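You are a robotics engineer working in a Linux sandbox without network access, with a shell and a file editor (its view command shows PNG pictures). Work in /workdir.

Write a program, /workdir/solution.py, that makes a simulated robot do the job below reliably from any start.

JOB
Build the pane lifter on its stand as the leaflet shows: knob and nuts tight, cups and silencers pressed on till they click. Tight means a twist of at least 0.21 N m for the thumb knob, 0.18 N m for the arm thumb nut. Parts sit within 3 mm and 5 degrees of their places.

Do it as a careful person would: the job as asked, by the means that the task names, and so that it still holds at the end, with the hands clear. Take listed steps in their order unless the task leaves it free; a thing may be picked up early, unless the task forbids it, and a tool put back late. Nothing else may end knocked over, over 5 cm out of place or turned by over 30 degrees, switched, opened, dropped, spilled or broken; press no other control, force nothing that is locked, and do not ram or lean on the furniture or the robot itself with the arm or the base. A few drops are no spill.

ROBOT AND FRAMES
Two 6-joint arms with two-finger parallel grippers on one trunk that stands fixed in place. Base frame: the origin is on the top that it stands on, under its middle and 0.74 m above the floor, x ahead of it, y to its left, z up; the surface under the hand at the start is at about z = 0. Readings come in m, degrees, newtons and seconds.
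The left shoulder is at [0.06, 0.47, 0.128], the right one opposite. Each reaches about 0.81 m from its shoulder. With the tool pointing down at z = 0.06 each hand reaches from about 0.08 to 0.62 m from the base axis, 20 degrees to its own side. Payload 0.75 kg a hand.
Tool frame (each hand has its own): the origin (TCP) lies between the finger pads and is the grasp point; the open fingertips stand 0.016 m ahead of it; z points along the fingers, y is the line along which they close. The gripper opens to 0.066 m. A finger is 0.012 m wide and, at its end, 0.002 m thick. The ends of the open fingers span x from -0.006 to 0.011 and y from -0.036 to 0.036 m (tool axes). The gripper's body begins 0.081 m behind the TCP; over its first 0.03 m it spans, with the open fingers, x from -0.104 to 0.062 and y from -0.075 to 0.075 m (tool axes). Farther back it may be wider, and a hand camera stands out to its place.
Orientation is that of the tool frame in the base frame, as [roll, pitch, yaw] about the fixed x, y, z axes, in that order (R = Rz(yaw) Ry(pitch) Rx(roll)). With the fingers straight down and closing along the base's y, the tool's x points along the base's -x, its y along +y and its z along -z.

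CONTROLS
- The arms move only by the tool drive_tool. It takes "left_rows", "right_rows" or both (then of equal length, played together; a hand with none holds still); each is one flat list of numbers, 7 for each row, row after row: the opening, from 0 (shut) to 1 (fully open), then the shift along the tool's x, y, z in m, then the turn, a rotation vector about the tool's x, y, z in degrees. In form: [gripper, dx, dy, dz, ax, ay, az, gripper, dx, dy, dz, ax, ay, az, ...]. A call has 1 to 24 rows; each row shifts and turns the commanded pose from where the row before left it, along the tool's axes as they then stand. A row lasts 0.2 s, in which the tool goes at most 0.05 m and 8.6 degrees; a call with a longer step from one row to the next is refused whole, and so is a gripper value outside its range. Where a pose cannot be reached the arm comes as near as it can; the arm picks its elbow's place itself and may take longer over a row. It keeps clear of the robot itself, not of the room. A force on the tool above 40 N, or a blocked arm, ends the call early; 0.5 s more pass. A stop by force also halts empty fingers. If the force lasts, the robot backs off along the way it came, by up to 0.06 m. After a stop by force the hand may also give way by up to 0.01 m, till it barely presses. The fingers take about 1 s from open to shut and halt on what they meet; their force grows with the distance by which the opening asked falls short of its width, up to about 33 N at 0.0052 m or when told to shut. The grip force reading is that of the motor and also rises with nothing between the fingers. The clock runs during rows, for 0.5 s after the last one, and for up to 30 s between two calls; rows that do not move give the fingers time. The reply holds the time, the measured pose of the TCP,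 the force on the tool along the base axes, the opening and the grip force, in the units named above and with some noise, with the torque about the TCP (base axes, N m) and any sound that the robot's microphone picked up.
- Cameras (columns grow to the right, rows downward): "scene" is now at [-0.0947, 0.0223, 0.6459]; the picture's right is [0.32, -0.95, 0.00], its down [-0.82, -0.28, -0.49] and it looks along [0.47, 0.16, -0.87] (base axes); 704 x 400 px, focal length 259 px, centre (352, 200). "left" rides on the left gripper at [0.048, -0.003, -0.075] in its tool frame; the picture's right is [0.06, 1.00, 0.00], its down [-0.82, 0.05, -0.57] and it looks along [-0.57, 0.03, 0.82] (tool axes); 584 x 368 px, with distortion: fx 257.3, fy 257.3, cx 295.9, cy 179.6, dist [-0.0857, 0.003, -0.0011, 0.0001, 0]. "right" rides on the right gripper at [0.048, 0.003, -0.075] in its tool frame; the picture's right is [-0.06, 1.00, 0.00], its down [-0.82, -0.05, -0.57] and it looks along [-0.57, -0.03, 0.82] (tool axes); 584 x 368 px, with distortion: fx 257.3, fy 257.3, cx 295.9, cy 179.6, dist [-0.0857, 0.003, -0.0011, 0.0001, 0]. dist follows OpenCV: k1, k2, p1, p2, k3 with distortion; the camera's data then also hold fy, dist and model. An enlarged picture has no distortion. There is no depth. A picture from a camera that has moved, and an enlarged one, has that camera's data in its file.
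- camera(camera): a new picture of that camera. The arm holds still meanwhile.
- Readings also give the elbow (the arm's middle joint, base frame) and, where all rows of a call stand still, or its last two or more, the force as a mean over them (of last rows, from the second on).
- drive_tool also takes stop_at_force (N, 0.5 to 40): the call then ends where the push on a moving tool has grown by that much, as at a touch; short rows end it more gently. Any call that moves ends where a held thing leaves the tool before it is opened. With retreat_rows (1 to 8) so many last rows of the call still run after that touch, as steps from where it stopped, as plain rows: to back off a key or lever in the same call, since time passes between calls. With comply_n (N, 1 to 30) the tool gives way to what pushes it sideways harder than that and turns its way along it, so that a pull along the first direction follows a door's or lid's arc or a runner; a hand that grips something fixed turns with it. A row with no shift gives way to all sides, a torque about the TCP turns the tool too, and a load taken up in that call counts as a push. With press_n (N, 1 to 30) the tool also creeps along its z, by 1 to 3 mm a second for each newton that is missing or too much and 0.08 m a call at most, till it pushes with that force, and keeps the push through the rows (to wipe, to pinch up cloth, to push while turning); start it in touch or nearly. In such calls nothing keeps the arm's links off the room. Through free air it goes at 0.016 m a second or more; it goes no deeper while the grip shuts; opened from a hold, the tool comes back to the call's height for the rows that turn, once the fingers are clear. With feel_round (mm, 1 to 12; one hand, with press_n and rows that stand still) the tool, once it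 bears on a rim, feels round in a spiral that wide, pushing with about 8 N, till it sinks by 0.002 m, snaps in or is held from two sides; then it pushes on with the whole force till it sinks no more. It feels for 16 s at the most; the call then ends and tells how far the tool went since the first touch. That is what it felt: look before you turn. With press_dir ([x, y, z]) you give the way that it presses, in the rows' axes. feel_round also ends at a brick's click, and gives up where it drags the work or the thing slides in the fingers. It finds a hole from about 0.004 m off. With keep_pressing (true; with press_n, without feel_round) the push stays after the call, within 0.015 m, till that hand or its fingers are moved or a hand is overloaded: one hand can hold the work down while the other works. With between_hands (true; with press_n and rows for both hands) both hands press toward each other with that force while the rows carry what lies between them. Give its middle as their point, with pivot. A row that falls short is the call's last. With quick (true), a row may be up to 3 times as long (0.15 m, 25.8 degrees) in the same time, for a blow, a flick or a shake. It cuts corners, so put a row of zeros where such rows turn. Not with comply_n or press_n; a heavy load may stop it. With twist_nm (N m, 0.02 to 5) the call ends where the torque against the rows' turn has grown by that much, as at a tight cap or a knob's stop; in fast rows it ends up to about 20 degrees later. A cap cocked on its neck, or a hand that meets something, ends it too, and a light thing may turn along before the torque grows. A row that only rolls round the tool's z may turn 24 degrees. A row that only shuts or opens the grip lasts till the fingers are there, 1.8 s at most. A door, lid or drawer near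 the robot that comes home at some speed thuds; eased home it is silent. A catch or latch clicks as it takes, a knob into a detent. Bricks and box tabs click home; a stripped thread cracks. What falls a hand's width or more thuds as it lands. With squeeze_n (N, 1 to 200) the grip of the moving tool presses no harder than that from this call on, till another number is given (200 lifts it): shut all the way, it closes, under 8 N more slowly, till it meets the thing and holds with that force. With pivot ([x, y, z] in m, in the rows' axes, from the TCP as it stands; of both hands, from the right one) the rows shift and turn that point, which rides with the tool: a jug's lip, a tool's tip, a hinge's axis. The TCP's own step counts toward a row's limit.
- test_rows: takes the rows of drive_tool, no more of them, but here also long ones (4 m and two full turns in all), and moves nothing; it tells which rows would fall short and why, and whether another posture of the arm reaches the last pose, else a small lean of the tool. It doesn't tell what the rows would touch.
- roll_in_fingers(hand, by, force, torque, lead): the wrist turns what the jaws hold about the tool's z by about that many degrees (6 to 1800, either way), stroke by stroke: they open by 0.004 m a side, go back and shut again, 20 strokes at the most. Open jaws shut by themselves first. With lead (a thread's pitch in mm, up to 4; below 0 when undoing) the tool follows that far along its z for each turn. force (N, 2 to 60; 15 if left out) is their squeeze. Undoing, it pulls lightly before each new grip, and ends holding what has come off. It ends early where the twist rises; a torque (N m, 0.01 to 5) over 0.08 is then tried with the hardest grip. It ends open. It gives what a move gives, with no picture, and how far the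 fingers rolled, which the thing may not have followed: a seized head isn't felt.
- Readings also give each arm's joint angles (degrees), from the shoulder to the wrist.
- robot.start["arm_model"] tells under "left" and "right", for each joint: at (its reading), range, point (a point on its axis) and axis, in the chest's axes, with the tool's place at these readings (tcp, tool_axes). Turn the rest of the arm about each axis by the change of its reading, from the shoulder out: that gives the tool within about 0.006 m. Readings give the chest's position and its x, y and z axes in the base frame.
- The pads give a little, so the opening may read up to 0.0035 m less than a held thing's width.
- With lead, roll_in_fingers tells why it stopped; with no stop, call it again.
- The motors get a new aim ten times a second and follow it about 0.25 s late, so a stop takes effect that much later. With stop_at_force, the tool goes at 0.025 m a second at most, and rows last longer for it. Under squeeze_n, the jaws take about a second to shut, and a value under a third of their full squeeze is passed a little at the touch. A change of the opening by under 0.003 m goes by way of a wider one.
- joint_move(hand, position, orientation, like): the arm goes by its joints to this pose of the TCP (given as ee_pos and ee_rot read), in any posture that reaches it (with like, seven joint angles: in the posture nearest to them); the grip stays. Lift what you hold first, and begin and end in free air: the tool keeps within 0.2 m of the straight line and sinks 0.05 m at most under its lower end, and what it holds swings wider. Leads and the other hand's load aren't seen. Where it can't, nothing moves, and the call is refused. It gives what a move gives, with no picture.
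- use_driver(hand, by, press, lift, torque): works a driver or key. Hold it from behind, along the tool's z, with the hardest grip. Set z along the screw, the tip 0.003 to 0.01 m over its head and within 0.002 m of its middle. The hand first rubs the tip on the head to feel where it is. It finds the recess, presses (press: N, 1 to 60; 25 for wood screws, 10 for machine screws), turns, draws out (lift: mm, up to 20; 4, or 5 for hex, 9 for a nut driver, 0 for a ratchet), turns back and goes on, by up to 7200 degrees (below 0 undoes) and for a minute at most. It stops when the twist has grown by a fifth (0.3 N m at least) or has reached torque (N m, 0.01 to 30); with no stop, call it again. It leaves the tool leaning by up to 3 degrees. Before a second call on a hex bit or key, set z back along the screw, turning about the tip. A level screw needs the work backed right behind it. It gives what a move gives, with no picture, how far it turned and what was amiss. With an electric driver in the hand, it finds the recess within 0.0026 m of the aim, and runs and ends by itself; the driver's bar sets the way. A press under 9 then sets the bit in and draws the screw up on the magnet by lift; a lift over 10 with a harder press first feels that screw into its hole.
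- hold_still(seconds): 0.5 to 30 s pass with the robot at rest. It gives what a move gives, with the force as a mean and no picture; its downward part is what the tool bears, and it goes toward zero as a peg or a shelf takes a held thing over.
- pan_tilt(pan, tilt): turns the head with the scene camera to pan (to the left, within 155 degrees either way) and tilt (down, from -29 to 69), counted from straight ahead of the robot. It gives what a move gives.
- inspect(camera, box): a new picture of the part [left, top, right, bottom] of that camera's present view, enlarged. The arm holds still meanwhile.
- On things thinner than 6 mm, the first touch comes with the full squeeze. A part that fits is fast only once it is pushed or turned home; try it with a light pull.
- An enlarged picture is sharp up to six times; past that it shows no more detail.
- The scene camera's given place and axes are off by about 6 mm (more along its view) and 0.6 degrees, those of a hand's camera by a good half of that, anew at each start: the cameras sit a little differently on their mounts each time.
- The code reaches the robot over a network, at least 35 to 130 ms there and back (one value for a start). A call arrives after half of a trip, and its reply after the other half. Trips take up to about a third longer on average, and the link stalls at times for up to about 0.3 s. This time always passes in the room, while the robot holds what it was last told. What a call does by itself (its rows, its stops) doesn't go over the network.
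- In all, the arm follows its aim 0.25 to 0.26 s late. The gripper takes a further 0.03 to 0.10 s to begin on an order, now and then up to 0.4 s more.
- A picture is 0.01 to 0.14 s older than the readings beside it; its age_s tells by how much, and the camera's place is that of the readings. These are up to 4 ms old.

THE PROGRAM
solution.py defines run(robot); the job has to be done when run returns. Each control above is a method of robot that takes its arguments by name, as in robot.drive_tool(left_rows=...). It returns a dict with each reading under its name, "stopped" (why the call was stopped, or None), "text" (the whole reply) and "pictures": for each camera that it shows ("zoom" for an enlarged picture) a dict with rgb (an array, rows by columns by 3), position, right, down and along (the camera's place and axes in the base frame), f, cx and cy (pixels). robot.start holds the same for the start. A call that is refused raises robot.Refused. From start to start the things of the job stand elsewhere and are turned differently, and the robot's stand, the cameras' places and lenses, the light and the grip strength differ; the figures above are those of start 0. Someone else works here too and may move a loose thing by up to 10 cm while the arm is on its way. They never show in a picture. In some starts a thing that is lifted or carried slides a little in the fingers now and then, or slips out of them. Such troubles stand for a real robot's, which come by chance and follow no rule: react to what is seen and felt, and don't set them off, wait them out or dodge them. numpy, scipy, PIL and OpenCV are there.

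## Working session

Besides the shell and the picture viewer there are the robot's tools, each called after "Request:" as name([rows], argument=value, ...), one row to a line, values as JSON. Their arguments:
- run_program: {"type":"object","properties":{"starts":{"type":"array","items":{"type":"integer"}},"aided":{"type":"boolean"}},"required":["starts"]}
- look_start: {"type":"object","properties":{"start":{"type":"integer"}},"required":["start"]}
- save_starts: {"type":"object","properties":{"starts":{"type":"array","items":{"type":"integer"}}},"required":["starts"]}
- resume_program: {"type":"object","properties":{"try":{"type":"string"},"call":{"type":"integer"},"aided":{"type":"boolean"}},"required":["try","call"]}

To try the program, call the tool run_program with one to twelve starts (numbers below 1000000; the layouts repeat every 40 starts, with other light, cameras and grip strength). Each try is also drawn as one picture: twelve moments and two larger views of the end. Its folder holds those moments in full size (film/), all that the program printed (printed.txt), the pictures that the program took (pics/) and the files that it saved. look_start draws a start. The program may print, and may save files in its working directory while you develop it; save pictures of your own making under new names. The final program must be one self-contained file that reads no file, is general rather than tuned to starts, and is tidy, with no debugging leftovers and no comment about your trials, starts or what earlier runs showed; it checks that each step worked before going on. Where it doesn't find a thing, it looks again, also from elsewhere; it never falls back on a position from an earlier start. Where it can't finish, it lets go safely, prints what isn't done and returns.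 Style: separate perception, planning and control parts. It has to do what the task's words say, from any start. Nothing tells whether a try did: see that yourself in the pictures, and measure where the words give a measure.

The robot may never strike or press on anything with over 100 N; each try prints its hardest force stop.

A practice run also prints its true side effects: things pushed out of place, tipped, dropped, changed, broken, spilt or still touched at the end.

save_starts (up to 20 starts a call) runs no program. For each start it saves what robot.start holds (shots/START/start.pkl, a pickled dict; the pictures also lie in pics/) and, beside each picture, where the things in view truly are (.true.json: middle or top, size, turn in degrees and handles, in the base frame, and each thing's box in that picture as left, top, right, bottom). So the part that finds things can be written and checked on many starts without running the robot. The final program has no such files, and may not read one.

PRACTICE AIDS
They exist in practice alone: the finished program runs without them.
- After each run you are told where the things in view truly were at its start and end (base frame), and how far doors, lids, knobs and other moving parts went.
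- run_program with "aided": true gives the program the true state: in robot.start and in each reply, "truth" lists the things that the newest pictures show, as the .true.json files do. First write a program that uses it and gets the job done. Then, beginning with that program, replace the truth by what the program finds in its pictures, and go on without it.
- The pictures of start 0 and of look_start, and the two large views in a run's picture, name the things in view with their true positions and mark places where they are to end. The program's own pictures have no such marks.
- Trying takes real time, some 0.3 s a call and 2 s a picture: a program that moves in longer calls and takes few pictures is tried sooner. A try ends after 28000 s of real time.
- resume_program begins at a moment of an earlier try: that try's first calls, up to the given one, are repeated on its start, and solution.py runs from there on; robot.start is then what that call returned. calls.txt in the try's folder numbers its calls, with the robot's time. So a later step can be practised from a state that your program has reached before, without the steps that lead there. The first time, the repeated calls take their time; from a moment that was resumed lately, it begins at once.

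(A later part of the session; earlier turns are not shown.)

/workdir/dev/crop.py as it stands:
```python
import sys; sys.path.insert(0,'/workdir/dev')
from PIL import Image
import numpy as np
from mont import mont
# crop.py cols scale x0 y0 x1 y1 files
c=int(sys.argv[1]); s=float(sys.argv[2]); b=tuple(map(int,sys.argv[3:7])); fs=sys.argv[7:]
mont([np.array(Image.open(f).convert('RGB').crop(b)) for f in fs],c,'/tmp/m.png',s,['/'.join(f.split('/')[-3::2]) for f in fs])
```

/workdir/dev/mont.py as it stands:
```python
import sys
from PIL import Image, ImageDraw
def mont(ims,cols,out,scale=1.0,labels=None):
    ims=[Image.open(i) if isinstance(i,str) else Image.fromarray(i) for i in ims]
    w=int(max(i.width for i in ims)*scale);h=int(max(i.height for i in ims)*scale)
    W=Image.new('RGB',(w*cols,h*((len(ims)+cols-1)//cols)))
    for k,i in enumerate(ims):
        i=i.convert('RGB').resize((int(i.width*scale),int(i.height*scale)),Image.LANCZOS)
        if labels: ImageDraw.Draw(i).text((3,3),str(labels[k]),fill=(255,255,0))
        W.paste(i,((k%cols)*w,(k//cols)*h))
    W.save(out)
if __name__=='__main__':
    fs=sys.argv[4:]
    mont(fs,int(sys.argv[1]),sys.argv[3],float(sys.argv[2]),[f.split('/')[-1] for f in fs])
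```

Request:
run_program(starts=[26,121,123,125,126,127,129,130,131,132,133,134])

```text
start 26: the program ran to its end; ended at 1354 s after 949 calls; force stops 0; side effects: none; picture: runs/042_start26/film.png
truly, at the start (base frame, m): main beam middle [0.3, 0.375, 0.018], turned 74.0 degrees; vacuum ejector middle [0.427, 0.27, 0.011], turned -32.0 degrees; cross arm middle [0.47, -0.09, 0.025], turned -73.0 degrees; buffer sleeve middle [0.539, -0.36, 0.012], turned -166.0 degrees; buffer sleeve middle [0.232, -0.342, 0.012], turned -100.0 degrees; cross arm middle [0.489, 0.088, 0.025], turned -9.0 degrees; buffer sleeve middle [0.374, -0.273, 0.012], turned 137.0 degrees; buffer sleeve middle [0.313, -0.393, 0.012], turned 7.0 degrees; thumb knob middle [0.516, -0.226, 0.01], turned -109.0 degrees; arm thumb nut middle [0.417, 0.155, 0.008], turned -171.0 degrees; exhaust silencer middle [0.318, -0.11, 0.016], turned 24.0 degrees; bellows suction cup middle [0.365, -0.217, 0.016], turned 158.0 degrees; bellows suction cup middle [0.178, -0.039, 0.016], turned -178.0 degrees; arm thumb nut middle [0.237, -0.059, 0.008], turned -76.0 degrees; exhaust silencer middle [0.56, -0.472, 0.016], turned -160.0 degrees; bellows suction cup middle [0.177, -0.219, 0.016], turned 122.0 degrees
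truly, at the end (base frame, m): main beam middle [0.36, 0.031, 0.068], turned 90.0 degrees; vacuum ejector middle [0.36, 0.031, 0.073], turned 90.0 degrees; cross arm middle [0.359, -0.067, 0.087], turned 90.0 degrees; buffer sleeve middle [0.419, 0.128, 0.09], turned -76.0 degrees; buffer sleeve middle [0.418, -0.067, 0.09], turned -172.0 degrees; cross arm middle [0.359, 0.128, 0.087], turned -90.0 degrees; buffer sleeve middle [0.299, -0.067, 0.09], turned -104.0 degrees; buffer sleeve middle [0.299, 0.127, 0.09], turned -101.0 degrees; thumb knob middle [0.36, 0.03, 0.093], turned 49.0 degrees; arm thumb nut middle [0.36, 0.128, 0.082], turned 89.0 degrees; exhaust silencer middle [0.359, -0.01, 0.091], turned 35.0 degrees; bellows suction cup middle [0.299, 0.128, 0.118], turned 38.0 degrees; bellows suction cup middle [0.419, 0.128, 0.118], turned -178.0 degrees; arm thumb nut middle [0.36, -0.066, 0.082], turned 113.0 degrees; exhaust silencer middle [0.36, 0.072, 0.091], turned 50.0 degrees; bellows suction cup middle [0.299, -0.067, 0.118], turned -52.0 degrees
525s c350 Setback: the right arm was stopped: stopped in row 7 (right hand): the held thing left the tool; the commanded
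1354s c949 The pane lifter is built.
cpu 115 mem 182

start 121: the program ran to its end; ended at 948 s after 662 calls; force stops 0; side effects: none; picture: runs/042_start121/film.png
truly, at the start (base frame, m): main beam middle [0.052, 0.273, 0.018], turned -113.0 degrees; vacuum ejector middle [0.431, 0.462, 0.011], turned 52.0 degrees; cross arm middle [0.225, 0.225, 0.025], turned 98.0 degrees; buffer sleeve middle [0.279, -0.322, 0.012], turned 124.0 degrees; buffer sleeve middle [0.118, -0.034, 0.012], turned 125.0 degrees; cross arm middle [0.353, 0.363, 0.025], turned -94.0 degrees; buffer sleeve middle [0.204, -0.439, 0.012], turned 6.0 degrees; buffer sleeve middle [0.382, -0.407, 0.012], turned -171.0 degrees; thumb knob middle [0.202, -0.09, 0.01], turned 177.0 degrees; arm thumb nut middle [0.515, -0.304, 0.008], turned -133.0 degrees; exhaust silencer middle [0.318, -0.071, 0.016], turned 79.0 degrees; bellows suction cup middle [0.144, 0.045, 0.016], turned 131.0 degrees; bellows suction cup middle [0.382, 0.04, 0.016], turned 131.0 degrees; arm thumb nut middle [0.1, -0.107, 0.008], turned -178.0 degrees; exhaust silencer middle [0.214, -0.204, 0.016], turned 110.0 degrees; bellows suction cup middle [0.413, -0.099, 0.016], turned -44.0 degrees
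truly, at the end (base frame, m): main beam middle [0.261, 0.029, 0.068], turned -90.0 degrees; vacuum ejector middle [0.261, 0.029, 0.073], turned -90.0 degrees; cross arm middle [0.26, 0.127, 0.087], turned -90.0 degrees; buffer sleeve middle [0.279, -0.322, 0.012], turned 124.0 degrees; buffer sleeve middle [0.118, -0.034, 0.012], turned 125.0 degrees; cross arm middle [0.261, -0.068, 0.087], turned 90.0 degrees; buffer sleeve middle [0.204, -0.439, 0.012], turned 6.0 degrees; buffer sleeve middle [0.382, -0.407, 0.012], turned -171.0 degrees; thumb knob middle [0.26, 0.03, 0.093], turned 21.0 degrees; arm thumb nut middle [0.261, -0.068, 0.082], turned 65.0 degrees; exhaust silencer middle [0.141, -0.192, 0.016], turned -101.0 degrees; bellows suction cup middle [0.144, 0.045, 0.016], turned 131.0 degrees; bellows suction cup middle [0.382, 0.04, 0.016], turned 131.0 degrees; arm thumb nut middle [0.261, 0.126, 0.082], turned -160.0 degrees; exhaust silencer middle [0.261, 0.07, 0.091], turned 35.0 degrees; bellows suction cup middle [0.413, -0.099, 0.016], turned -44.0 degrees
948s c662 The pane lifter is built.
cpu 78 mem 178

start 123: the program ran to its end; ended at 2122 s after 1600 calls; force stops 0; side effects: none; picture: runs/042_start123/film.png
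truly, at the start (base frame, m): main beam middle [0.155, 0.277, 0.018], turned 90.0 degrees; vacuum ejector middle [0.294, 0.438, 0.011], turned -82.0 degrees; cross arm middle [0.543, 0.257, 0.025], turned 151.0 degrees; buffer sleeve middle [0.375, -0.042, 0.012], turned -106.0 degrees; buffer sleeve middle [0.327, -0.244, 0.012], turned -83.0 degrees; cross arm middle [0.371, 0.292, 0.025], turned -67.0 degrees; buffer sleeve middle [0.579, -0.238, 0.012], turned -52.0 degrees; buffer sleeve middle [0.637, -0.298, 0.012], turned 157.0 degrees; thumb knob middle [0.398, -0.179, 0.01], turned -55.0 degrees; arm thumb nut middle [0.512, -0.022, 0.008], turned -35.0 degrees; exhaust silencer middle [0.263, -0.055, 0.016], turned -50.0 degrees; bellows suction cup middle [0.413, 0.202, 0.016], turned -68.0 degrees; bellows suction cup middle [0.392, -0.328, 0.016], turned -179.0 degrees; arm thumb nut middle [0.533, 0.058, 0.008], turned 97.0 degrees; exhaust silencer middle [0.427, -0.261, 0.016], turned 49.0 degrees; bellows suction cup middle [0.182, 0.017, 0.016], turned -127.0 degrees
truly, at the end (base frame, m): main beam middle [0.41, 0.081, 0.068], turned -90.0 degrees; vacuum ejector middle [0.409, 0.081, 0.073], turned 90.0 degrees; cross arm middle [0.409, -0.016, 0.087], turned -90.0 degrees; buffer sleeve middle [0.144, -0.202, 0.012], turned 73.0 degrees; buffer sleeve middle [0.327, -0.244, 0.012], turned -83.0 degrees; cross arm middle [0.41, 0.178, 0.087], turned 90.0 degrees; buffer sleeve middle [0.579, -0.238, 0.012], turned -52.0 degrees; buffer sleeve middle [0.637, -0.298, 0.012], turned 157.0 degrees; thumb knob middle [0.41, 0.08, 0.093], turned -139.0 degrees; arm thumb nut middle [0.41, 0.178, 0.082], turned -149.0 degrees; exhaust silencer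 middle [0.141, 0.199, 0.016], turned 171.0 degrees; bellows suction cup middle [0.241, 0.219, 0.016], turned 111.0 degrees; bellows suction cup middle [0.392, -0.328, 0.016], turned -179.0 degrees; arm thumb nut middle [0.41, -0.016, 0.082], turned 135.0 degrees; exhaust silencer middle [0.427, -0.261, 0.016], turned 49.0 degrees; bellows suction cup middle [0.182, 0.017, 0.016], turned -127.0 degrees
2102s c1582 Stopping: the left silencer would not go on
2122s c1600 Not done: left silencer, right silencer, far left sleeve, near left sleeve, far right sleeve, near right sleev
cpu 195 mem 166

start 125: the program ran to its end; ended at 1275 s after 888 calls; force stops 0; side effects: none; picture: runs/042_start125/film.png
truly, at the start (base frame, m): main beam middle [0.115, 0.154, 0.018], turned -90.0 degrees; vacuum ejector middle [0.274, 0.438, 0.011], turned 159.0 degrees; cross arm middle [0.215, 0.369, 0.025], turned 87.0 degrees; buffer sleeve middle [0.201, -0.32, 0.012], turned -100.0 degrees; buffer sleeve middle [0.275, -0.079, 0.012], turned 97.0 degrees; cross arm middle [0.304, 0.26, 0.025], turned -60.0 degrees; buffer sleeve middle [0.366, -0.2, 0.012], turned 7.0 degrees; buffer sleeve middle [0.167, 0.102, 0.012], turned -35.0 degrees; thumb knob middle [0.369, -0.025, 0.01], turned 73.0 degrees; arm thumb nut middle [0.195, -0.016, 0.008], turned -105.0 degrees; exhaust silencer middle [0.28, -0.173, 0.016], turned -172.0 degrees; bellows suction cup middle [0.262, -0.242, 0.016], turned -31.0 degrees; bellows suction cup middle [0.116, -0.312, 0.016], turned -58.0 degrees; arm thumb nut middle [0.149, -0.1, 0.008], turned 155.0 degrees; exhaust silencer middle [0.25, -0.334, 0.016], turned -33.0 degrees; bellows suction cup middle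 [0.273, -0.008, 0.016], turned -37.0 degrees
truly, at the end (base frame, m): main beam middle [0.26, 0.13, 0.068], turned -90.0 degrees; vacuum ejector middle [0.259, 0.13, 0.073], turned -90.0 degrees; cross arm middle [0.26, 0.227, 0.087], turned 90.0 degrees; buffer sleeve middle [0.201, -0.32, 0.012], turned -100.0 degrees; buffer sleeve middle [0.275, -0.079, 0.012], turned 97.0 degrees; cross arm middle [0.26, 0.032, 0.087], turned -90.0 degrees; buffer sleeve middle [0.366, -0.2, 0.012], turned 7.0 degrees; buffer sleeve middle [0.167, 0.102, 0.012], turned -35.0 degrees; thumb knob middle [0.26, 0.13, 0.093], turned -7.0 degrees; arm thumb nut middle [0.259, 0.227, 0.082], turned -100.0 degrees; exhaust silencer middle [0.259, 0.171, 0.091], turned 124.0 degrees; bellows suction cup middle [0.262, -0.242, 0.016], turned -31.0 degrees; bellows suction cup middle [0.116, -0.312, 0.016], turned -58.0 degrees; arm thumb nut middle [0.26, 0.033, 0.082], turned -1.0 degrees; exhaust silencer middle [0.25, -0.334, 0.016], turned -33.0 degrees; bellows suction cup middle [0.34, -0.397, 0.016], turned 135.0 degrees
1275s c888 The pane lifter is built.
cpu 138 mem 183

start 126: the program ran to its end; ended at 1626 s after 1283 calls; force stops 0; side effects: none; picture: runs/042_start126/film.png
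truly, at the start (base frame, m): main beam middle [0.178, 0.337, 0.018], turned 13.0 degrees; vacuum ejector middle [0.507, 0.456, 0.011], turned 162.0 degrees; cross arm middle [0.485, 0.299, 0.025], turned 154.0 degrees; buffer sleeve middle [0.471, 0.146, 0.012], turned 90.0 degrees; buffer sleeve middle [0.243, -0.146, 0.012], turned -141.0 degrees; cross arm middle [0.255, 0.247, 0.025], turned 78.0 degrees; buffer sleeve middle [0.196, -0.228, 0.012], turned -173.0 degrees; buffer sleeve middle [0.376, -0.048, 0.012], turned -172.0 degrees; thumb knob middle [0.232, 0.125, 0.01], turned -141.0 degrees; arm thumb nut middle [0.329, 0.046, 0.009], turned 65.0 degrees; exhaust silencer middle [0.183, 0.145, 0.016], turned 92.0 degrees; bellows suction cup middle [0.418, -0.114, 0.016], turned -132.0 degrees; bellows suction cup middle [0.261, -0.364, 0.016], turned 179.0 degrees; arm thumb nut middle [0.114, -0.067, 0.008], turned 133.0 degrees; exhaust silencer middle [0.48, 0.057, 0.016], turned -148.0 degrees; bellows suction cup middle [0.334, -0.138, 0.016], turned -135.0 degrees
truly, at the end (base frame, m): main beam middle [0.36, 0.13, 0.068], turned 89.0 degrees; vacuum ejector middle [0.36, 0.13, 0.073], turned 90.0 degrees; cross arm middle [0.36, 0.227, 0.087], turned 90.0 degrees; buffer sleeve middle [0.471, 0.146, 0.012], turned 90.0 degrees; buffer sleeve middle [0.243, -0.146, 0.012], turned -141.0 degrees; cross arm middle [0.359, 0.032, 0.087], turned 90.0 degrees; buffer sleeve middle [0.196, -0.228, 0.012], turned -173.0 degrees; buffer sleeve middle [0.376, -0.048, 0.012], turned -172.0 degrees; thumb knob middle [0.36, 0.13, 0.093], turned -158.0 degrees; arm thumb nut middle [0.361, 0.227, 0.082], turned -119.0 degrees; exhaust silencer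 middle [0.146, 0.139, 0.008], turned 98.0 degrees; bellows suction cup middle [0.418, -0.114, 0.016], turned -132.0 degrees; bellows suction cup middle [0.261, -0.364, 0.016], turned 179.0 degrees; arm thumb nut middle [0.359, 0.033, 0.082], turned -165.0 degrees; exhaust silencer middle [0.319, 0.359, 0.016], turned -45.0 degrees; bellows suction cup middle [0.334, -0.138, 0.016], turned -135.0 degrees
1608s c1266 Stopping: the left silencer would not go on
1626s c1283 Not done: left silencer, right silencer, far left sleeve, near left sleeve, far right sleeve, near right sleev
cpu 192 mem 188

start 127: the program ran to its end; ended at 893 s after 624 calls; force stops 0; side effects: none; picture: runs/042_start127/film.png
truly, at the start (base frame, m): main beam middle [0.426, 0.367, 0.018], turned -146.0 degrees; vacuum ejector middle [0.261, 0.147, 0.011], turned 27.0 degrees; cross arm middle [0.499, 0.016, 0.025], turned 156.0 degrees; buffer sleeve middle [0.326, -0.362, 0.012], turned 24.0 degrees; buffer sleeve middle [0.291, -0.114, 0.012], turned -170.0 degrees; cross arm middle [0.464, 0.174, 0.025], turned 73.0 degrees; buffer sleeve middle [0.416, -0.459, 0.012], turned -108.0 degrees; buffer sleeve middle [0.218, -0.399, 0.012], turned -144.0 degrees; thumb knob middle [0.216, -0.035, 0.01], turned -77.0 degrees; arm thumb nut middle [0.239, 0.063, 0.008], turned 122.0 degrees; exhaust silencer middle [0.141, -0.111, 0.016], turned -99.0 degrees; bellows suction cup middle [0.291, -0.06, 0.016], turned 7.0 degrees; bellows suction cup middle [0.367, -0.231, 0.016], turned 3.0 degrees; arm thumb nut middle [0.393, -0.168, 0.008], turned -156.0 degrees; exhaust silencer middle [0.342, -0.426, 0.016], turned -134.0 degrees; bellows suction cup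 middle [0.552, -0.231, 0.016], turned 129.0 degrees
truly, at the end (base frame, m): main beam middle [0.361, 0.03, 0.068], turned 90.0 degrees; vacuum ejector middle [0.361, 0.031, 0.073], turned -90.0 degrees; cross arm middle [0.36, -0.067, 0.087], turned 91.0 degrees; buffer sleeve middle [0.326, -0.362, 0.012], turned 24.0 degrees; buffer sleeve middle [0.291, -0.114, 0.012], turned -170.0 degrees; cross arm middle [0.36, 0.128, 0.087], turned -89.0 degrees; buffer sleeve middle [0.416, -0.459, 0.012], turned -108.0 degrees; buffer sleeve middle [0.218, -0.399, 0.012], turned -144.0 degrees; thumb knob middle [0.36, 0.03, 0.093], turned 10.0 degrees; arm thumb nut middle [0.36, 0.127, 0.082], turned -152.0 degrees; exhaust silencer middle [0.361, 0.072, 0.091], turned -56.0 degrees; bellows suction cup middle [0.141, -0.206, 0.016], turned 177.0 degrees; bellows suction cup middle [0.367, -0.231, 0.016], turned 3.0 degrees; arm thumb nut middle [0.361, -0.067, 0.082], turned 38.0 degrees; exhaust silencer middle [0.342, -0.426, 0.016], turned -134.0 degrees; bellows suction cup middle [0.552, -0.231, 0.016], turned 129.0 degrees
893s c624 The pane lifter is built.
cpu 77 mem 177

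start 129: the program ran to its end; ended at 963 s after 652 calls; force stops 0; side effects: none; picture: runs/042_start129/film.png
truly, at the start (base frame, m): main beam middle [0.251, 0.384, 0.018], turned -6.0 degrees; vacuum ejector middle [0.501, 0.47, 0.011], turned -25.0 degrees; cross arm middle [0.423, 0.275, 0.025], turned 84.0 degrees; buffer sleeve middle [0.232, -0.163, 0.012], turned -71.0 degrees; buffer sleeve middle [0.204, 0.072, 0.012], turned -43.0 degrees; cross arm middle [0.342, 0.548, 0.025], turned 75.0 degrees; buffer sleeve middle [0.359, -0.184, 0.012], turned 160.0 degrees; buffer sleeve middle [0.263, 0.02, 0.012], turned 122.0 degrees; thumb knob middle [0.463, 0.162, 0.01], turned 6.0 degrees; arm thumb nut middle [0.403, -0.095, 0.008], turned 164.0 degrees; exhaust silencer middle [0.312, -0.183, 0.016], turned 99.0 degrees; bellows suction cup middle [0.253, 0.235, 0.016], turned -162.0 degrees; bellows suction cup middle [0.578, -0.292, 0.016], turned 170.0 degrees; arm thumb nut middle [0.28, -0.25, 0.008], turned 41.0 degrees; exhaust silencer middle [0.436, -0.019, 0.016], turned -93.0 degrees; bellows suction cup middle [0.613, -0.144, 0.016], turned -121.0 degrees
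truly, at the end (base frame, m): main beam middle [0.36, 0.129, 0.068], turned 90.0 degrees; vacuum ejector middle [0.36, 0.13, 0.073], turned 90.0 degrees; cross arm middle [0.361, 0.032, 0.087], turned -90.0 degrees; buffer sleeve middle [0.232, -0.163, 0.012], turned -71.0 degrees; buffer sleeve middle [0.204, 0.072, 0.012], turned -43.0 degrees; cross arm middle [0.359, 0.226, 0.087], turned -89.0 degrees; buffer sleeve middle [0.359, -0.184, 0.012], turned 160.0 degrees; buffer sleeve middle [0.263, 0.02, 0.012], turned 122.0 degrees; thumb knob middle [0.36, 0.13, 0.093], turned 88.0 degrees; arm thumb nut middle [0.361, 0.032, 0.082], turned 63.0 degrees; exhaust silencer middle [0.36, 0.171, 0.091], turned 129.0 degrees; bellows suction cup middle [0.253, 0.235, 0.016], turned -162.0 degrees; bellows suction cup middle [0.578, -0.292, 0.016], turned 170.0 degrees; arm thumb nut middle [0.36, 0.226, 0.082], turned -48.0 degrees; exhaust silencer middle [0.436, -0.019, 0.016], turned -93.0 degrees; bellows suction cup middle [0.613, -0.144, 0.016], turned -121.0 degrees
962s c652 The pane lifter is built.
cpu 89 mem 178

start 130: the program ran to its end; ended at 1059 s after 723 calls; force stops 0; side effects: none; picture: runs/042_start130/film.png
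truly, at the start (base frame, m): main beam middle [0.146, 0.302, 0.018], turned 61.0 degrees; vacuum ejector middle [0.516, 0.414, 0.011], turned 136.0 degrees; cross arm middle [0.487, 0.062, 0.025], turned -30.0 degrees; buffer sleeve middle [0.139, -0.024, 0.012], turned -174.0 degrees; buffer sleeve middle [0.416, -0.078, 0.012], turned -35.0 degrees; cross arm middle [0.445, 0.254, 0.025], turned 110.0 degrees; buffer sleeve middle [0.141, -0.077, 0.012], turned 41.0 degrees; buffer sleeve middle [0.217, -0.111, 0.012], turned -13.0 degrees; thumb knob middle [0.549, -0.432, 0.01], turned -110.0 degrees; arm thumb nut middle [0.293, -0.353, 0.008], turned 5.0 degrees; exhaust silencer middle [0.331, -0.098, 0.016], turned 45.0 degrees; bellows suction cup middle [0.352, -0.321, 0.016], turned -155.0 degrees; bellows suction cup middle [0.255, 0.055, 0.016], turned 2.0 degrees; arm thumb nut middle [0.447, -0.201, 0.008], turned 34.0 degrees; exhaust silencer middle [0.413, -0.147, 0.016], turned 113.0 degrees; bellows suction cup middle [0.56, -0.347, 0.016], turned -148.0 degrees
truly, at the end (base frame, m): main beam middle [0.36, 0.03, 0.068], turned -90.0 degrees; vacuum ejector middle [0.36, 0.03, 0.073], turned 90.0 degrees; cross arm middle [0.361, -0.066, 0.087], turned -90.0 degrees; buffer sleeve middle [0.139, -0.024, 0.012], turned -174.0 degrees; buffer sleeve middle [0.221, -0.236, 0.012], turned 147.0 degrees; cross arm middle [0.358, 0.128, 0.087], turned -90.0 degrees; buffer sleeve middle [0.141, -0.077, 0.012], turned 41.0 degrees; buffer sleeve middle [0.217, -0.111, 0.012], turned -13.0 degrees; thumb knob middle [0.36, 0.03, 0.093], turned 135.0 degrees; arm thumb nut middle [0.359, 0.127, 0.082], turned -111.0 degrees; exhaust silencer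 middle [0.331, -0.098, 0.016], turned 45.0 degrees; bellows suction cup middle [0.352, -0.321, 0.016], turned -155.0 degrees; bellows suction cup middle [0.255, 0.055, 0.016], turned 2.0 degrees; arm thumb nut middle [0.36, -0.067, 0.082], turned 134.0 degrees; exhaust silencer middle [0.359, 0.071, 0.091], turned 180.0 degrees; bellows suction cup middle [0.56, -0.347, 0.016], turned -148.0 degrees
1059s c723 The pane lifter is built.
cpu 97 mem 178

start 131: the program ran to its end; ended at 725 s after 501 calls; force stops 0; side effects: none; picture: runs/042_start131/film.png
truly, at the start (base frame, m): main beam middle [0.139, -0.007, 0.018], turned -64.0 degrees; vacuum ejector middle [0.247, 0.466, 0.011], turned -107.0 degrees; cross arm middle [0.393, 0.2, 0.025], turned 103.0 degrees; buffer sleeve middle [0.263, -0.154, 0.012], turned -117.0 degrees; buffer sleeve middle [0.413, -0.343, 0.012], turned -59.0 degrees; cross arm middle [0.187, 0.313, 0.025], turned 67.0 degrees; buffer sleeve middle [0.066, -0.297, 0.012], turned 164.0 degrees; buffer sleeve middle [0.276, -0.24, 0.012], turned 116.0 degrees; thumb knob middle [0.432, -0.26, 0.01], turned -10.0 degrees; arm thumb nut middle [0.372, 0.059, 0.008], turned 47.0 degrees; exhaust silencer middle [0.368, -0.027, 0.016], turned -30.0 degrees; bellows suction cup middle [0.246, -0.327, 0.016], turned 74.0 degrees; bellows suction cup middle [0.224, -0.469, 0.016], turned 79.0 degrees; arm thumb nut middle [0.182, -0.17, 0.008], turned -77.0 degrees; exhaust silencer middle [0.13, -0.3, 0.016], turned -45.0 degrees; bellows suction cup middle [0.346, -0.129, 0.016], turned 4.0 degrees
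truly, at the end (base frame, m): main beam middle [0.261, 0.03, 0.068], turned -90.0 degrees; vacuum ejector middle [0.261, 0.029, 0.073], turned 90.0 degrees; cross arm middle [0.26, 0.127, 0.087], turned -90.0 degrees; buffer sleeve middle [0.263, -0.154, 0.012], turned -117.0 degrees; buffer sleeve middle [0.413, -0.343, 0.012], turned -59.0 degrees; cross arm middle [0.253, 0.148, 0.025], turned 112.0 degrees; buffer sleeve middle [0.066, -0.297, 0.012], turned 164.0 degrees; buffer sleeve middle [0.276, -0.24, 0.012], turned 116.0 degrees; thumb knob middle [0.26, 0.03, 0.093], turned -160.0 degrees; arm thumb nut middle [0.372, 0.059, 0.008], turned 47.0 degrees; exhaust silencer middle [0.368, -0.027, 0.016], turned -30.0 degrees; bellows suction cup middle [0.246, -0.327, 0.016], turned 74.0 degrees; bellows suction cup middle [0.224, -0.469, 0.016], turned 79.0 degrees; arm thumb nut middle [0.182, -0.17, 0.008], turned -77.0 degrees; exhaust silencer middle [0.13, -0.3, 0.016], turned -45.0 degrees; bellows suction cup middle [0.346, -0.129, 0.016], turned 4.0 degrees
722s c500 Stopping: the right cross arm would not go on
725s c501 Not done: right cross arm, left thumb nut, right thumb nut, left silencer, right silencer, far left sleeve, ne
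cpu 170 mem 176

start 132: the program ran to its end; ended at 968 s after 648 calls; force stops 0; side effects: none; picture: runs/042_start132/film.png
truly, at the start (base frame, m): main beam middle [0.113, 0.258, 0.018], turned 71.0 degrees; vacuum ejector middle [0.49, 0.139, 0.011], turned 113.0 degrees; cross arm middle [0.33, 0.152, 0.025], turned 102.0 degrees; buffer sleeve middle [0.17, 0.004, 0.012], turned 147.0 degrees; buffer sleeve middle [0.145, -0.08, 0.012], turned 152.0 degrees; cross arm middle [0.382, 0.256, 0.025], turned -66.0 degrees; buffer sleeve middle [0.294, -0.155, 0.012], turned 179.0 degrees; buffer sleeve middle [0.249, -0.047, 0.012], turned -137.0 degrees; thumb knob middle [0.221, 0.059, 0.01], turned 164.0 degrees; arm thumb nut middle [0.357, -0.097, 0.008], turned 60.0 degrees; exhaust silencer middle [0.287, -0.364, 0.016], turned -46.0 degrees; bellows suction cup middle [0.35, -0.28, 0.016], turned 113.0 degrees; bellows suction cup middle [0.158, 0.084, 0.016], turned 6.0 degrees; arm thumb nut middle [0.437, -0.165, 0.008], turned 6.0 degrees; exhaust silencer middle [0.336, -0.35, 0.016], turned 112.0 degrees; bellows suction cup middle [0.505, -0.342, 0.016], turned 164.0 degrees
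truly, at the end (base frame, m): main beam middle [0.36, 0.029, 0.068], turned -90.0 degrees; vacuum ejector middle [0.359, 0.029, 0.073], turned -90.0 degrees; cross arm middle [0.359, -0.068, 0.087], turned 90.0 degrees; buffer sleeve middle [0.17, 0.004, 0.012], turned 147.0 degrees; buffer sleeve middle [0.145, -0.08, 0.012], turned 152.0 degrees; cross arm middle [0.36, 0.126, 0.087], turned 90.0 degrees; buffer sleeve middle [0.294, -0.155, 0.012], turned 179.0 degrees; buffer sleeve middle [0.249, -0.047, 0.012], turned -137.0 degrees; thumb knob middle [0.36, 0.03, 0.093], turned -115.0 degrees; arm thumb nut middle [0.36, -0.068, 0.082], turned 71.0 degrees; exhaust silencer middle [0.359, 0.07, 0.091], turned -139.0 degrees; bellows suction cup middle [0.35, -0.28, 0.016], turned 113.0 degrees; bellows suction cup middle [0.158, 0.084, 0.016], turned 6.0 degrees; arm thumb nut middle [0.36, 0.126, 0.082], turned -94.0 degrees; exhaust silencer middle [0.336, -0.35, 0.016], turned 112.0 degrees; bellows suction cup middle [0.505, -0.342, 0.016], turned 164.0 degrees
968s c648 The pane lifter is built.
cpu 83 mem 176

start 133: the program ran to its end; ended at 1034 s after 894 calls; force stops 0; side effects: none; picture: runs/042_start133/film.png
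truly, at the start (base frame, m): main beam middle [0.332, 0.366, 0.018], turned 96.0 degrees; vacuum ejector middle [0.494, 0.326, 0.011], turned -44.0 degrees; cross arm middle [0.379, 0.184, 0.025], turned 93.0 degrees; buffer sleeve middle [0.362, -0.222, 0.012], turned -116.0 degrees; buffer sleeve middle [0.257, 0.081, 0.012], turned 27.0 degrees; cross arm middle [0.152, 0.212, 0.025], turned -35.0 degrees; buffer sleeve middle [0.224, -0.318, 0.012], turned 30.0 degrees; buffer sleeve middle [0.521, -0.208, 0.012], turned 47.0 degrees; thumb knob middle [0.507, -0.06, 0.01], turned 13.0 degrees; arm thumb nut middle [0.507, 0.17, 0.008], turned -12.0 degrees; exhaust silencer middle [0.374, -0.443, 0.016], turned 176.0 degrees; bellows suction cup middle [0.18, 0.024, 0.016], turned -54.0 degrees; bellows suction cup middle [0.441, 0.094, 0.016], turned 131.0 degrees; arm thumb nut middle [0.374, -0.298, 0.008], turned 148.0 degrees; exhaust silencer middle [0.541, -0.323, 0.016], turned 64.0 degrees; bellows suction cup middle [0.462, -0.161, 0.016], turned -176.0 degrees
truly, at the end (base frame, m): main beam middle [0.36, 0.03, 0.068], turned -90.0 degrees; vacuum ejector middle [0.361, 0.03, 0.073], turned -90.0 degrees; cross arm middle [0.359, 0.127, 0.087], turned -89.0 degrees; buffer sleeve middle [0.362, -0.222, 0.012], turned -116.0 degrees; buffer sleeve middle [0.257, 0.081, 0.012], turned 27.0 degrees; cross arm middle [0.273, -0.184, 0.025], turned 154.0 degrees; buffer sleeve middle [0.224, -0.318, 0.012], turned 30.0 degrees; buffer sleeve middle [0.521, -0.208, 0.012], turned 47.0 degrees; thumb knob middle [0.36, 0.03, 0.093], turned -123.0 degrees; arm thumb nut middle [0.507, 0.17, 0.008], turned -12.0 degrees; exhaust silencer middle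 [0.374, -0.443, 0.016], turned 176.0 degrees; bellows suction cup middle [0.18, 0.024, 0.016], turned -54.0 degrees; bellows suction cup middle [0.438, 0.239, 0.016], turned -47.0 degrees; arm thumb nut middle [0.374, -0.298, 0.008], turned 148.0 degrees; exhaust silencer middle [0.541, -0.323, 0.016], turned 64.0 degrees; bellows suction cup middle [0.462, -0.161, 0.016], turned -176.0 degrees
1031s c894 Stopping: the right cross arm would not go on
1031s c894 Not done: right cross arm, left thumb nut, right thumb nut, left silencer, right silencer, far left sleeve, ne
cpu 182 mem 186

start 134: the program ran to its end; ended at 956 s after 682 calls; force stops 0; side effects: none; picture: runs/042_start134/film.png
truly, at the start (base frame, m): main beam middle [0.349, 0.329, 0.018], turned -152.0 degrees; vacuum ejector middle [0.131, 0.258, 0.011], turned -85.0 degrees; cross arm middle [0.33, 0.542, 0.025], turned 171.0 degrees; buffer sleeve middle [0.467, -0.069, 0.012], turned -32.0 degrees; buffer sleeve middle [0.255, -0.034, 0.012], turned -178.0 degrees; cross arm middle [0.513, 0.475, 0.025], turned 105.0 degrees; buffer sleeve middle [0.173, -0.013, 0.012], turned -91.0 degrees; buffer sleeve middle [0.351, -0.334, 0.012], turned 116.0 degrees; thumb knob middle [0.499, 0.071, 0.01], turned -7.0 degrees; arm thumb nut middle [0.262, -0.287, 0.008], turned -10.0 degrees; exhaust silencer middle [0.219, 0.058, 0.016], turned 137.0 degrees; bellows suction cup middle [0.203, 0.205, 0.016], turned -40.0 degrees; bellows suction cup middle [0.291, -0.191, 0.016], turned 147.0 degrees; arm thumb nut middle [0.348, -0.126, 0.008], turned 103.0 degrees; exhaust silencer middle [0.499, -0.107, 0.016], turned 165.0 degrees; bellows suction cup middle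 [0.204, 0.131, 0.016], turned -51.0 degrees
truly, at the end (base frame, m): main beam middle [0.36, 0.13, 0.068], turned 90.0 degrees; vacuum ejector middle [0.361, 0.129, 0.073], turned -90.0 degrees; cross arm middle [0.361, 0.226, 0.087], turned -90.0 degrees; buffer sleeve middle [0.467, -0.069, 0.012], turned -32.0 degrees; buffer sleeve middle [0.255, -0.034, 0.012], turned -178.0 degrees; cross arm middle [0.361, 0.032, 0.087], turned -90.0 degrees; buffer sleeve middle [0.173, -0.013, 0.012], turned -91.0 degrees; buffer sleeve middle [0.351, -0.334, 0.012], turned 116.0 degrees; thumb knob middle [0.36, 0.13, 0.093], turned -22.0 degrees; arm thumb nut middle [0.361, 0.227, 0.082], turned -110.0 degrees; exhaust silencer middle [0.361, 0.17, 0.091], turned -133.0 degrees; bellows suction cup middle [0.203, 0.205, 0.016], turned -40.0 degrees; bellows suction cup middle [0.291, -0.191, 0.016], turned 147.0 degrees; arm thumb nut middle [0.36, 0.033, 0.082], turned -11.0 degrees; exhaust silencer middle [0.499, -0.107, 0.016], turned 165.0 degrees; bellows suction cup middle [0.204, 0.131, 0.016], turned -51.0 degrees
956s c682 The pane lifter is built.
cpu 80 mem 179
```

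```bash
cd /workdir/dev; for k in 123 126; do echo "== $k"; ./ev 042_start$k 0 420 | cut -c1-2600; done
```

```text
== 123
c6 add leaflet upright [692 69];c6 add stand upright [403 75 ];c6 add cross arm upright [366 285];c6 add ejector upright [288 427];c6 add main beam upright [151 271];c6 add cross arm upright [532 250];c7 add nut upright [524 52];c7 add cup upright [406 194];c8 add sleeve upright [ 630 -303 ];c8 add sleeve upright [ 571 -242];c8 add sleeve upright [368 -45];c8 add sleeve upright [ 321 -247];c8 add nut upright [504 -26];c8 add sil upright [ 420 -265];c8 add knob upright [ 392 -182];c8 add sil upright [257 -58];c8 add holder upright [ 475 -341];c9 add cup upright [ 386 -332];c11 add cup upright [177 14];c12 add cup upright [ 177 -307];c37 PICK cup upright left [412 204 21] lean 0;c49 PUT upright [240 220] lean 0;c65 PICK sleeve upright right [373 -40 11] lean 0;c77 PUT upright [ 140 -200] lean 0;c93 PICK nut upright right [509 -20 11] lean 15;c104 PUT upright [ 300 -320] lean 15;c107 refind held [ 0 0 12] -15 rx0 w23 -> held [-0 -0 14] -21 rx0 w23.8;c121 PICK main beam upright left [153 279 5] lean 0;c133 MOUNT main beam left [408 81 50];c170 DONE main beam aside 0 h 0 ang 0.3;c170 PICK ejector upright left [293 442 10] lean 0;c180 MOUNT ejector left [408 81 62];c181 INJECT ejector row 4 of 15;c182 ## the left arm was stopped: the held thing left the tool;c183 forget ejector held [415 285 130];c186 add ejector lying [396 356];c186 PICK ejector lying left [396 356 15] lean 0;c198 PUT upright spill [132 200 ] lean 48;c214 forget ejector held [140 198 18];c219 add ejector upright [125 204 ];c219 PICK ejector upright left [125 204 11] lean 0;c230 MOUNT ejector left [408 81 62];c262 DONE ejector aside 0 h -0 ang 0.3;c262 PICK knob upright right [ 395 -177 13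 ] lean 0;c273 PUT upright [120 -40] lean 0;c290 PICK knob upright left [120 -41 13] lean 0;c306 MOUNT knob left [408 82 84];c371 DONE knob aside 0 h -0 ang 1.1;c371 PICK cross arm upright left [541 259 5] lean 0;c383 MOUNT left cross arm left [408 179 62];c384 INJECT cross arm row 15 of 21;c385 ## the left arm was stopped: the held thing left the tool;c386 forget cross arm held [418 183 121]
== 126
c6 add leaflet upright [651 140];c6 add stand upright [359 131];c6 add ejector lying [501 455];c6 add main beam upright [174 338];c6 add cross arm upright [252 247];c6 add cross arm upright [483 303];c7 add sleeve upright [470 148];c7 forget ejector loose [500 456 15];c7 add ejector upright [503 458];c8 add sleeve upright [378 -48 ];c8 add sil upright [482 58];c8 add cup upright [ 422 -114];c8 add cup upright [ 336 -139];c8 add holder upright [ 436 -265];c8 add nut upright [330 46];c9 add cup upright [ 343 -317];c9 add cup upright [ 263 -368];c10 add knob upright [231 126];c10 add sil upright [182 146];c11 add sleeve upright [ 244 -144];c11 add sleeve upright [ 197 -227];c14 add nut upright [112 -66 ];c40 PICK cross arm upright left [255 249 5] lean 0;c51 PUT upright [ 80 180] lean 0;c52 INJECT cross arm row 2 of 24;c53 ## the left arm was stopped: the held thing left the tool;c54 forget cross arm held [240 235 67];c61 add cross arm upright [256 244];c70 PICK nut upright left [328 47 11] lean 0;c81 PUT upright [ 80 180] lean 0;c97 PICK cross arm upright left [258 246 5] lean 0;c107 PUT upright [360 400] lean 0;c125 PICK main beam upright left [178 341 5] lean 15;c135 MOUNT main beam left [360 133 50];c173 DONE main beam aside 1 h 0 ang 0.6;c173 PICK ejector upright left [509 459 10] lean 0;c183 MOUNT ejector left [360 133 62];c184 INJECT ejector row 11 of 14;c185 ## the left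 arm was stopped: the held thing left the tool;c186 forget ejector held [358 132 141];c189 forget knob loose [232 128 13 ];c189 add sil lying [142 142];c192 add ejector upright [188 129 ];c221 add knob lying [11 93];c223 PICK ejector upright left [191 126 11 ] lean 0;c226 SIDESTEP [30 0 7];c234 MOUNT ejector left [362 130 62];c236 forget sil loose [185 144 19];c267 DONE ejector aside 0 h -0 ang 0.2;c267 PICK knob lying left [11 92 15] lean 30;c279 PUT lying [211 234] lean 30;c283 forget sil loose [143 138 7];c283 add sil lying [143 138];c296 PICK knob lying left [221 238 15] lean 45;c308 MOUNT knob left [362 130 84];c365 DONE knob aside 0 h -0 ang 1.2;c365 PICK cross arm upright left [359 396 5] lean 0;c376 MOUNT left cross arm left [364 227 61];c377 INJECT cross arm row 8 of 15;c378 ## the left arm was stopped: the held thing left the tool;c379 forget cross arm held [371 258 113 ];c385 add cross arm upright [376 301];c394 PICK cross arm upright left [488 300 5] lean 0;c404 MOUNT left cross arm left [364 227 62 ]
```

```bash
cd /workdir/dev; for k in 131 133; do echo "== $k"; ./ev 042_start$k 250 520 | cut -c1-2600; done; grep -c INJECT ../runs/042_start1*/log.txt | paste -sd' '; grep SIDESTEP ../runs/042_*/log.txt
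```

```text
== 131
c281 DONE knob aside 0 h -0 ang 0.7;c281 PICK cross arm upright left [184 311 5] lean 0;c292 MOUNT left cross arm left [257 125 62];c293 INJECT cross arm row 7 of 10;c294 ## the left arm was stopped: the held thing left the tool;c295 forget cross arm held [257 123 121];c305 add cross arm upright [249 146];c310 PICK cross arm upright left [391 198 5] lean 0;c321 MOUNT left cross arm left [257 126 62];c350 DONE left cross arm aside 0 h 0 ang 0.3;c352 ## there is no way to take a cross arm;c357 ## there is no way to take a cross arm;c362 ## there is no way to take a cross arm;c367 ## there is no way to take a cross arm;c372 ## there is no way to take a cross arm;c377 ## there is no way to take a cross arm;c382 ## there is no way to take a cross arm;c387 ## there is no way to take a cross arm;c392 ## there is no way to take a cross arm;c397 ## there is no way to take a cross arm;c402 ## there is no way to take a cross arm;c407 ## there is no way to take a cross arm;c412 ## there is no way to take a cross arm;c417 ## there is no way to take a cross arm;c422 ## there is no way to take a cross arm;c427 ## there is no way to take a cross arm;c432 ## there is no way to take a cross arm;c437 ## there is no way to take a cross arm;c442 ## there is no way to take a cross arm;c447 ## there is no way to take a cross arm;c452 ## there is no way to take a cross arm;c457 ## there is no way to take a cross arm;c462 ## there is no way to take a cross arm;c467 ## there is no way to take a cross arm;c472 ## there is no way to take a cross arm;c477 ## there is no way to take a cross arm;c482 ## there is no way to take a cross arm;c487 ## there is no way to take a cross arm;c492 ## there is no way to take a cross arm;c497 ## there is no way to take a cross arm;c500 ## Stopping: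 the right cross arm would not go on;c501 ## Not done: right cross arm, left nut, right nut, left sil, right sil, far left slee
== 133
c250 PICK knob upright left [120 -39 13] lean 0;c262 MOUNT knob left [360 31 84];c321 DONE knob aside 0 h -0 ang 0.9;c321 PICK cross arm upright left [259 219 5] lean 0;c333 MOUNT left cross arm left [361 128 61];c362 DONE left cross arm aside 0 h 0 ang 0.4;c362 PICK cross arm upright left [153 215 5] lean 0;c372 PUT upright [120 -60] lean 0;c373 INJECT cross arm row 3 of 14;c374 ## the left arm was stopped: the held thing left the tool;c375 forget cross arm held [156 73 86];c381 add cross arm upright [160 159];c390 PICK cross arm upright left [160 159 5] lean 0;c400 PUT upright [120 -60] lean 0;c415 PICK cross arm upright right [119 -60 5] lean 0;c427 MOUNT right cross arm right [361 -66 61];c428 INJECT cross arm row 9 of 18;c429 ## the right arm was stopped: the held thing left the tool;c430 forget cross arm held [ 314 -128 130];c436 add cross arm upright [ 267 -176];c445 PICK cross arm upright right [ 267 -177 5] lean 0;c458 MOUNT right cross arm right [360 -66 61];c459 INJECT cross arm row 18 of 24;c460 ## the right arm was stopped: the held thing left the tool;c461 forget cross arm held [ 273 -182 111];c467 add cross arm lying [ 266 -183 ];c476 PICK cross arm lying right [ 266 -183 12 ] lean 0;c479 forget cross arm loose [ 266 -183 12 ];c480 ## the cross arm is not as it was seen;c486 add cross arm lying [ 266 -183 ];c495 PICK cross arm lying right [ 266 -182 12 ] lean 0;c498 forget cross arm loose [ 266 -182 12 ];c499 ## the cross arm is not as it was seen;c505 add cross arm lying [ 268 -179];c514 PICK cross arm lying right [ 268 -179 12 ] lean 0;c517 forget cross arm loose [ 268 -179 12 ];c518 ## the cross arm is not as it was seen
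../runs/042_start121/log.txt:3 ../runs/042_start123/log.txt:3 ../runs/042_start125/log.txt:3 ../runs/042_start126/log.txt:3 ../runs/042_start127/log.txt:1 ../runs/042_start129/log.txt:2 ../runs/042_start130/log.txt:3 ../runs/042_start131/log.txt:1 ../runs/042_start132/log.txt:1 ../runs/042_start133/log.txt:3 ../runs/042_start134/log.txt:3
../runs/042_start123/log.txt:993s c708  SIDESTEP [ 0. 30.  7.]
../runs/042_start125/log.txt:923s c654  SIDESTEP [21.2 21.2  7. ]
../runs/042_start126/log.txt:305s c226  SIDESTEP [30.  0.  7.]
```

```bash
cd /workdir/dev; ./lg 042_start133 459 500 120 | grep -v reach | head -24; R=../runs/042_start133/ov; ls $R | awk -F. '$1>=462 && $1<=481' | paste -sd' '; OMP_NUM_THREADS=1 python3 crop.py 2 1.2 0 0 584 368 $R/0467.jpg $R/0478.jpg $R/0479.jpg $R/0480.jpg
```

```text
c459 INJECT cross arm row 18 of 24
c460 ## Setback: the right arm was stopped: the held thing left the tool
c461  forget cross arm held [ 273.5 -182.3  111.5]
c464  look r bea^0.65 hol0.57 cup0.93 sle0.89 sil0.89 nut0.81 
c467  add cross arm lying [ 266.3 -183. ]
c476 PICK cross arm lying right [ 266.3 -183.    12. ] lean 0  cpu 97
c478  look r sta0.80 sle0.93 
c479  look r sta0.79 sle0.95 
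c479  forget cross arm loose [ 266.4 -183.    12. ]
c480  look r sta0.75 sle0.93 
c480 ## Setback: the cross arm is not as it was seen
c483  look r bea^0.65 sta0.72 eje^0.77 sle0.91 kno^0.65 sle0.67 nut0.86 
c486  add cross arm lying [ 266.3 -183. ]
c495 PICK cross arm lying right [ 266.4 -182.9   12. ] lean 0  cpu 101
c497  look r sta0.91 sle0.90 
c498  look r sta0.90 bea^0.58 sle0.90 
c498  forget cross arm loose [ 266.4 -182.9   12. ]
c499  look r sta0.83 sle0.93 
c499 ## Setback: the cross arm is not as it was seen
0464.jpg 0467.jpg 0468.jpg 0469.jpg 0470.jpg 0471.jpg 0472.jpg 0473.jpg 0474.jpg 0475.jpg 0476.jpg 0478.jpg 0479.jpg 0480.jpg
```

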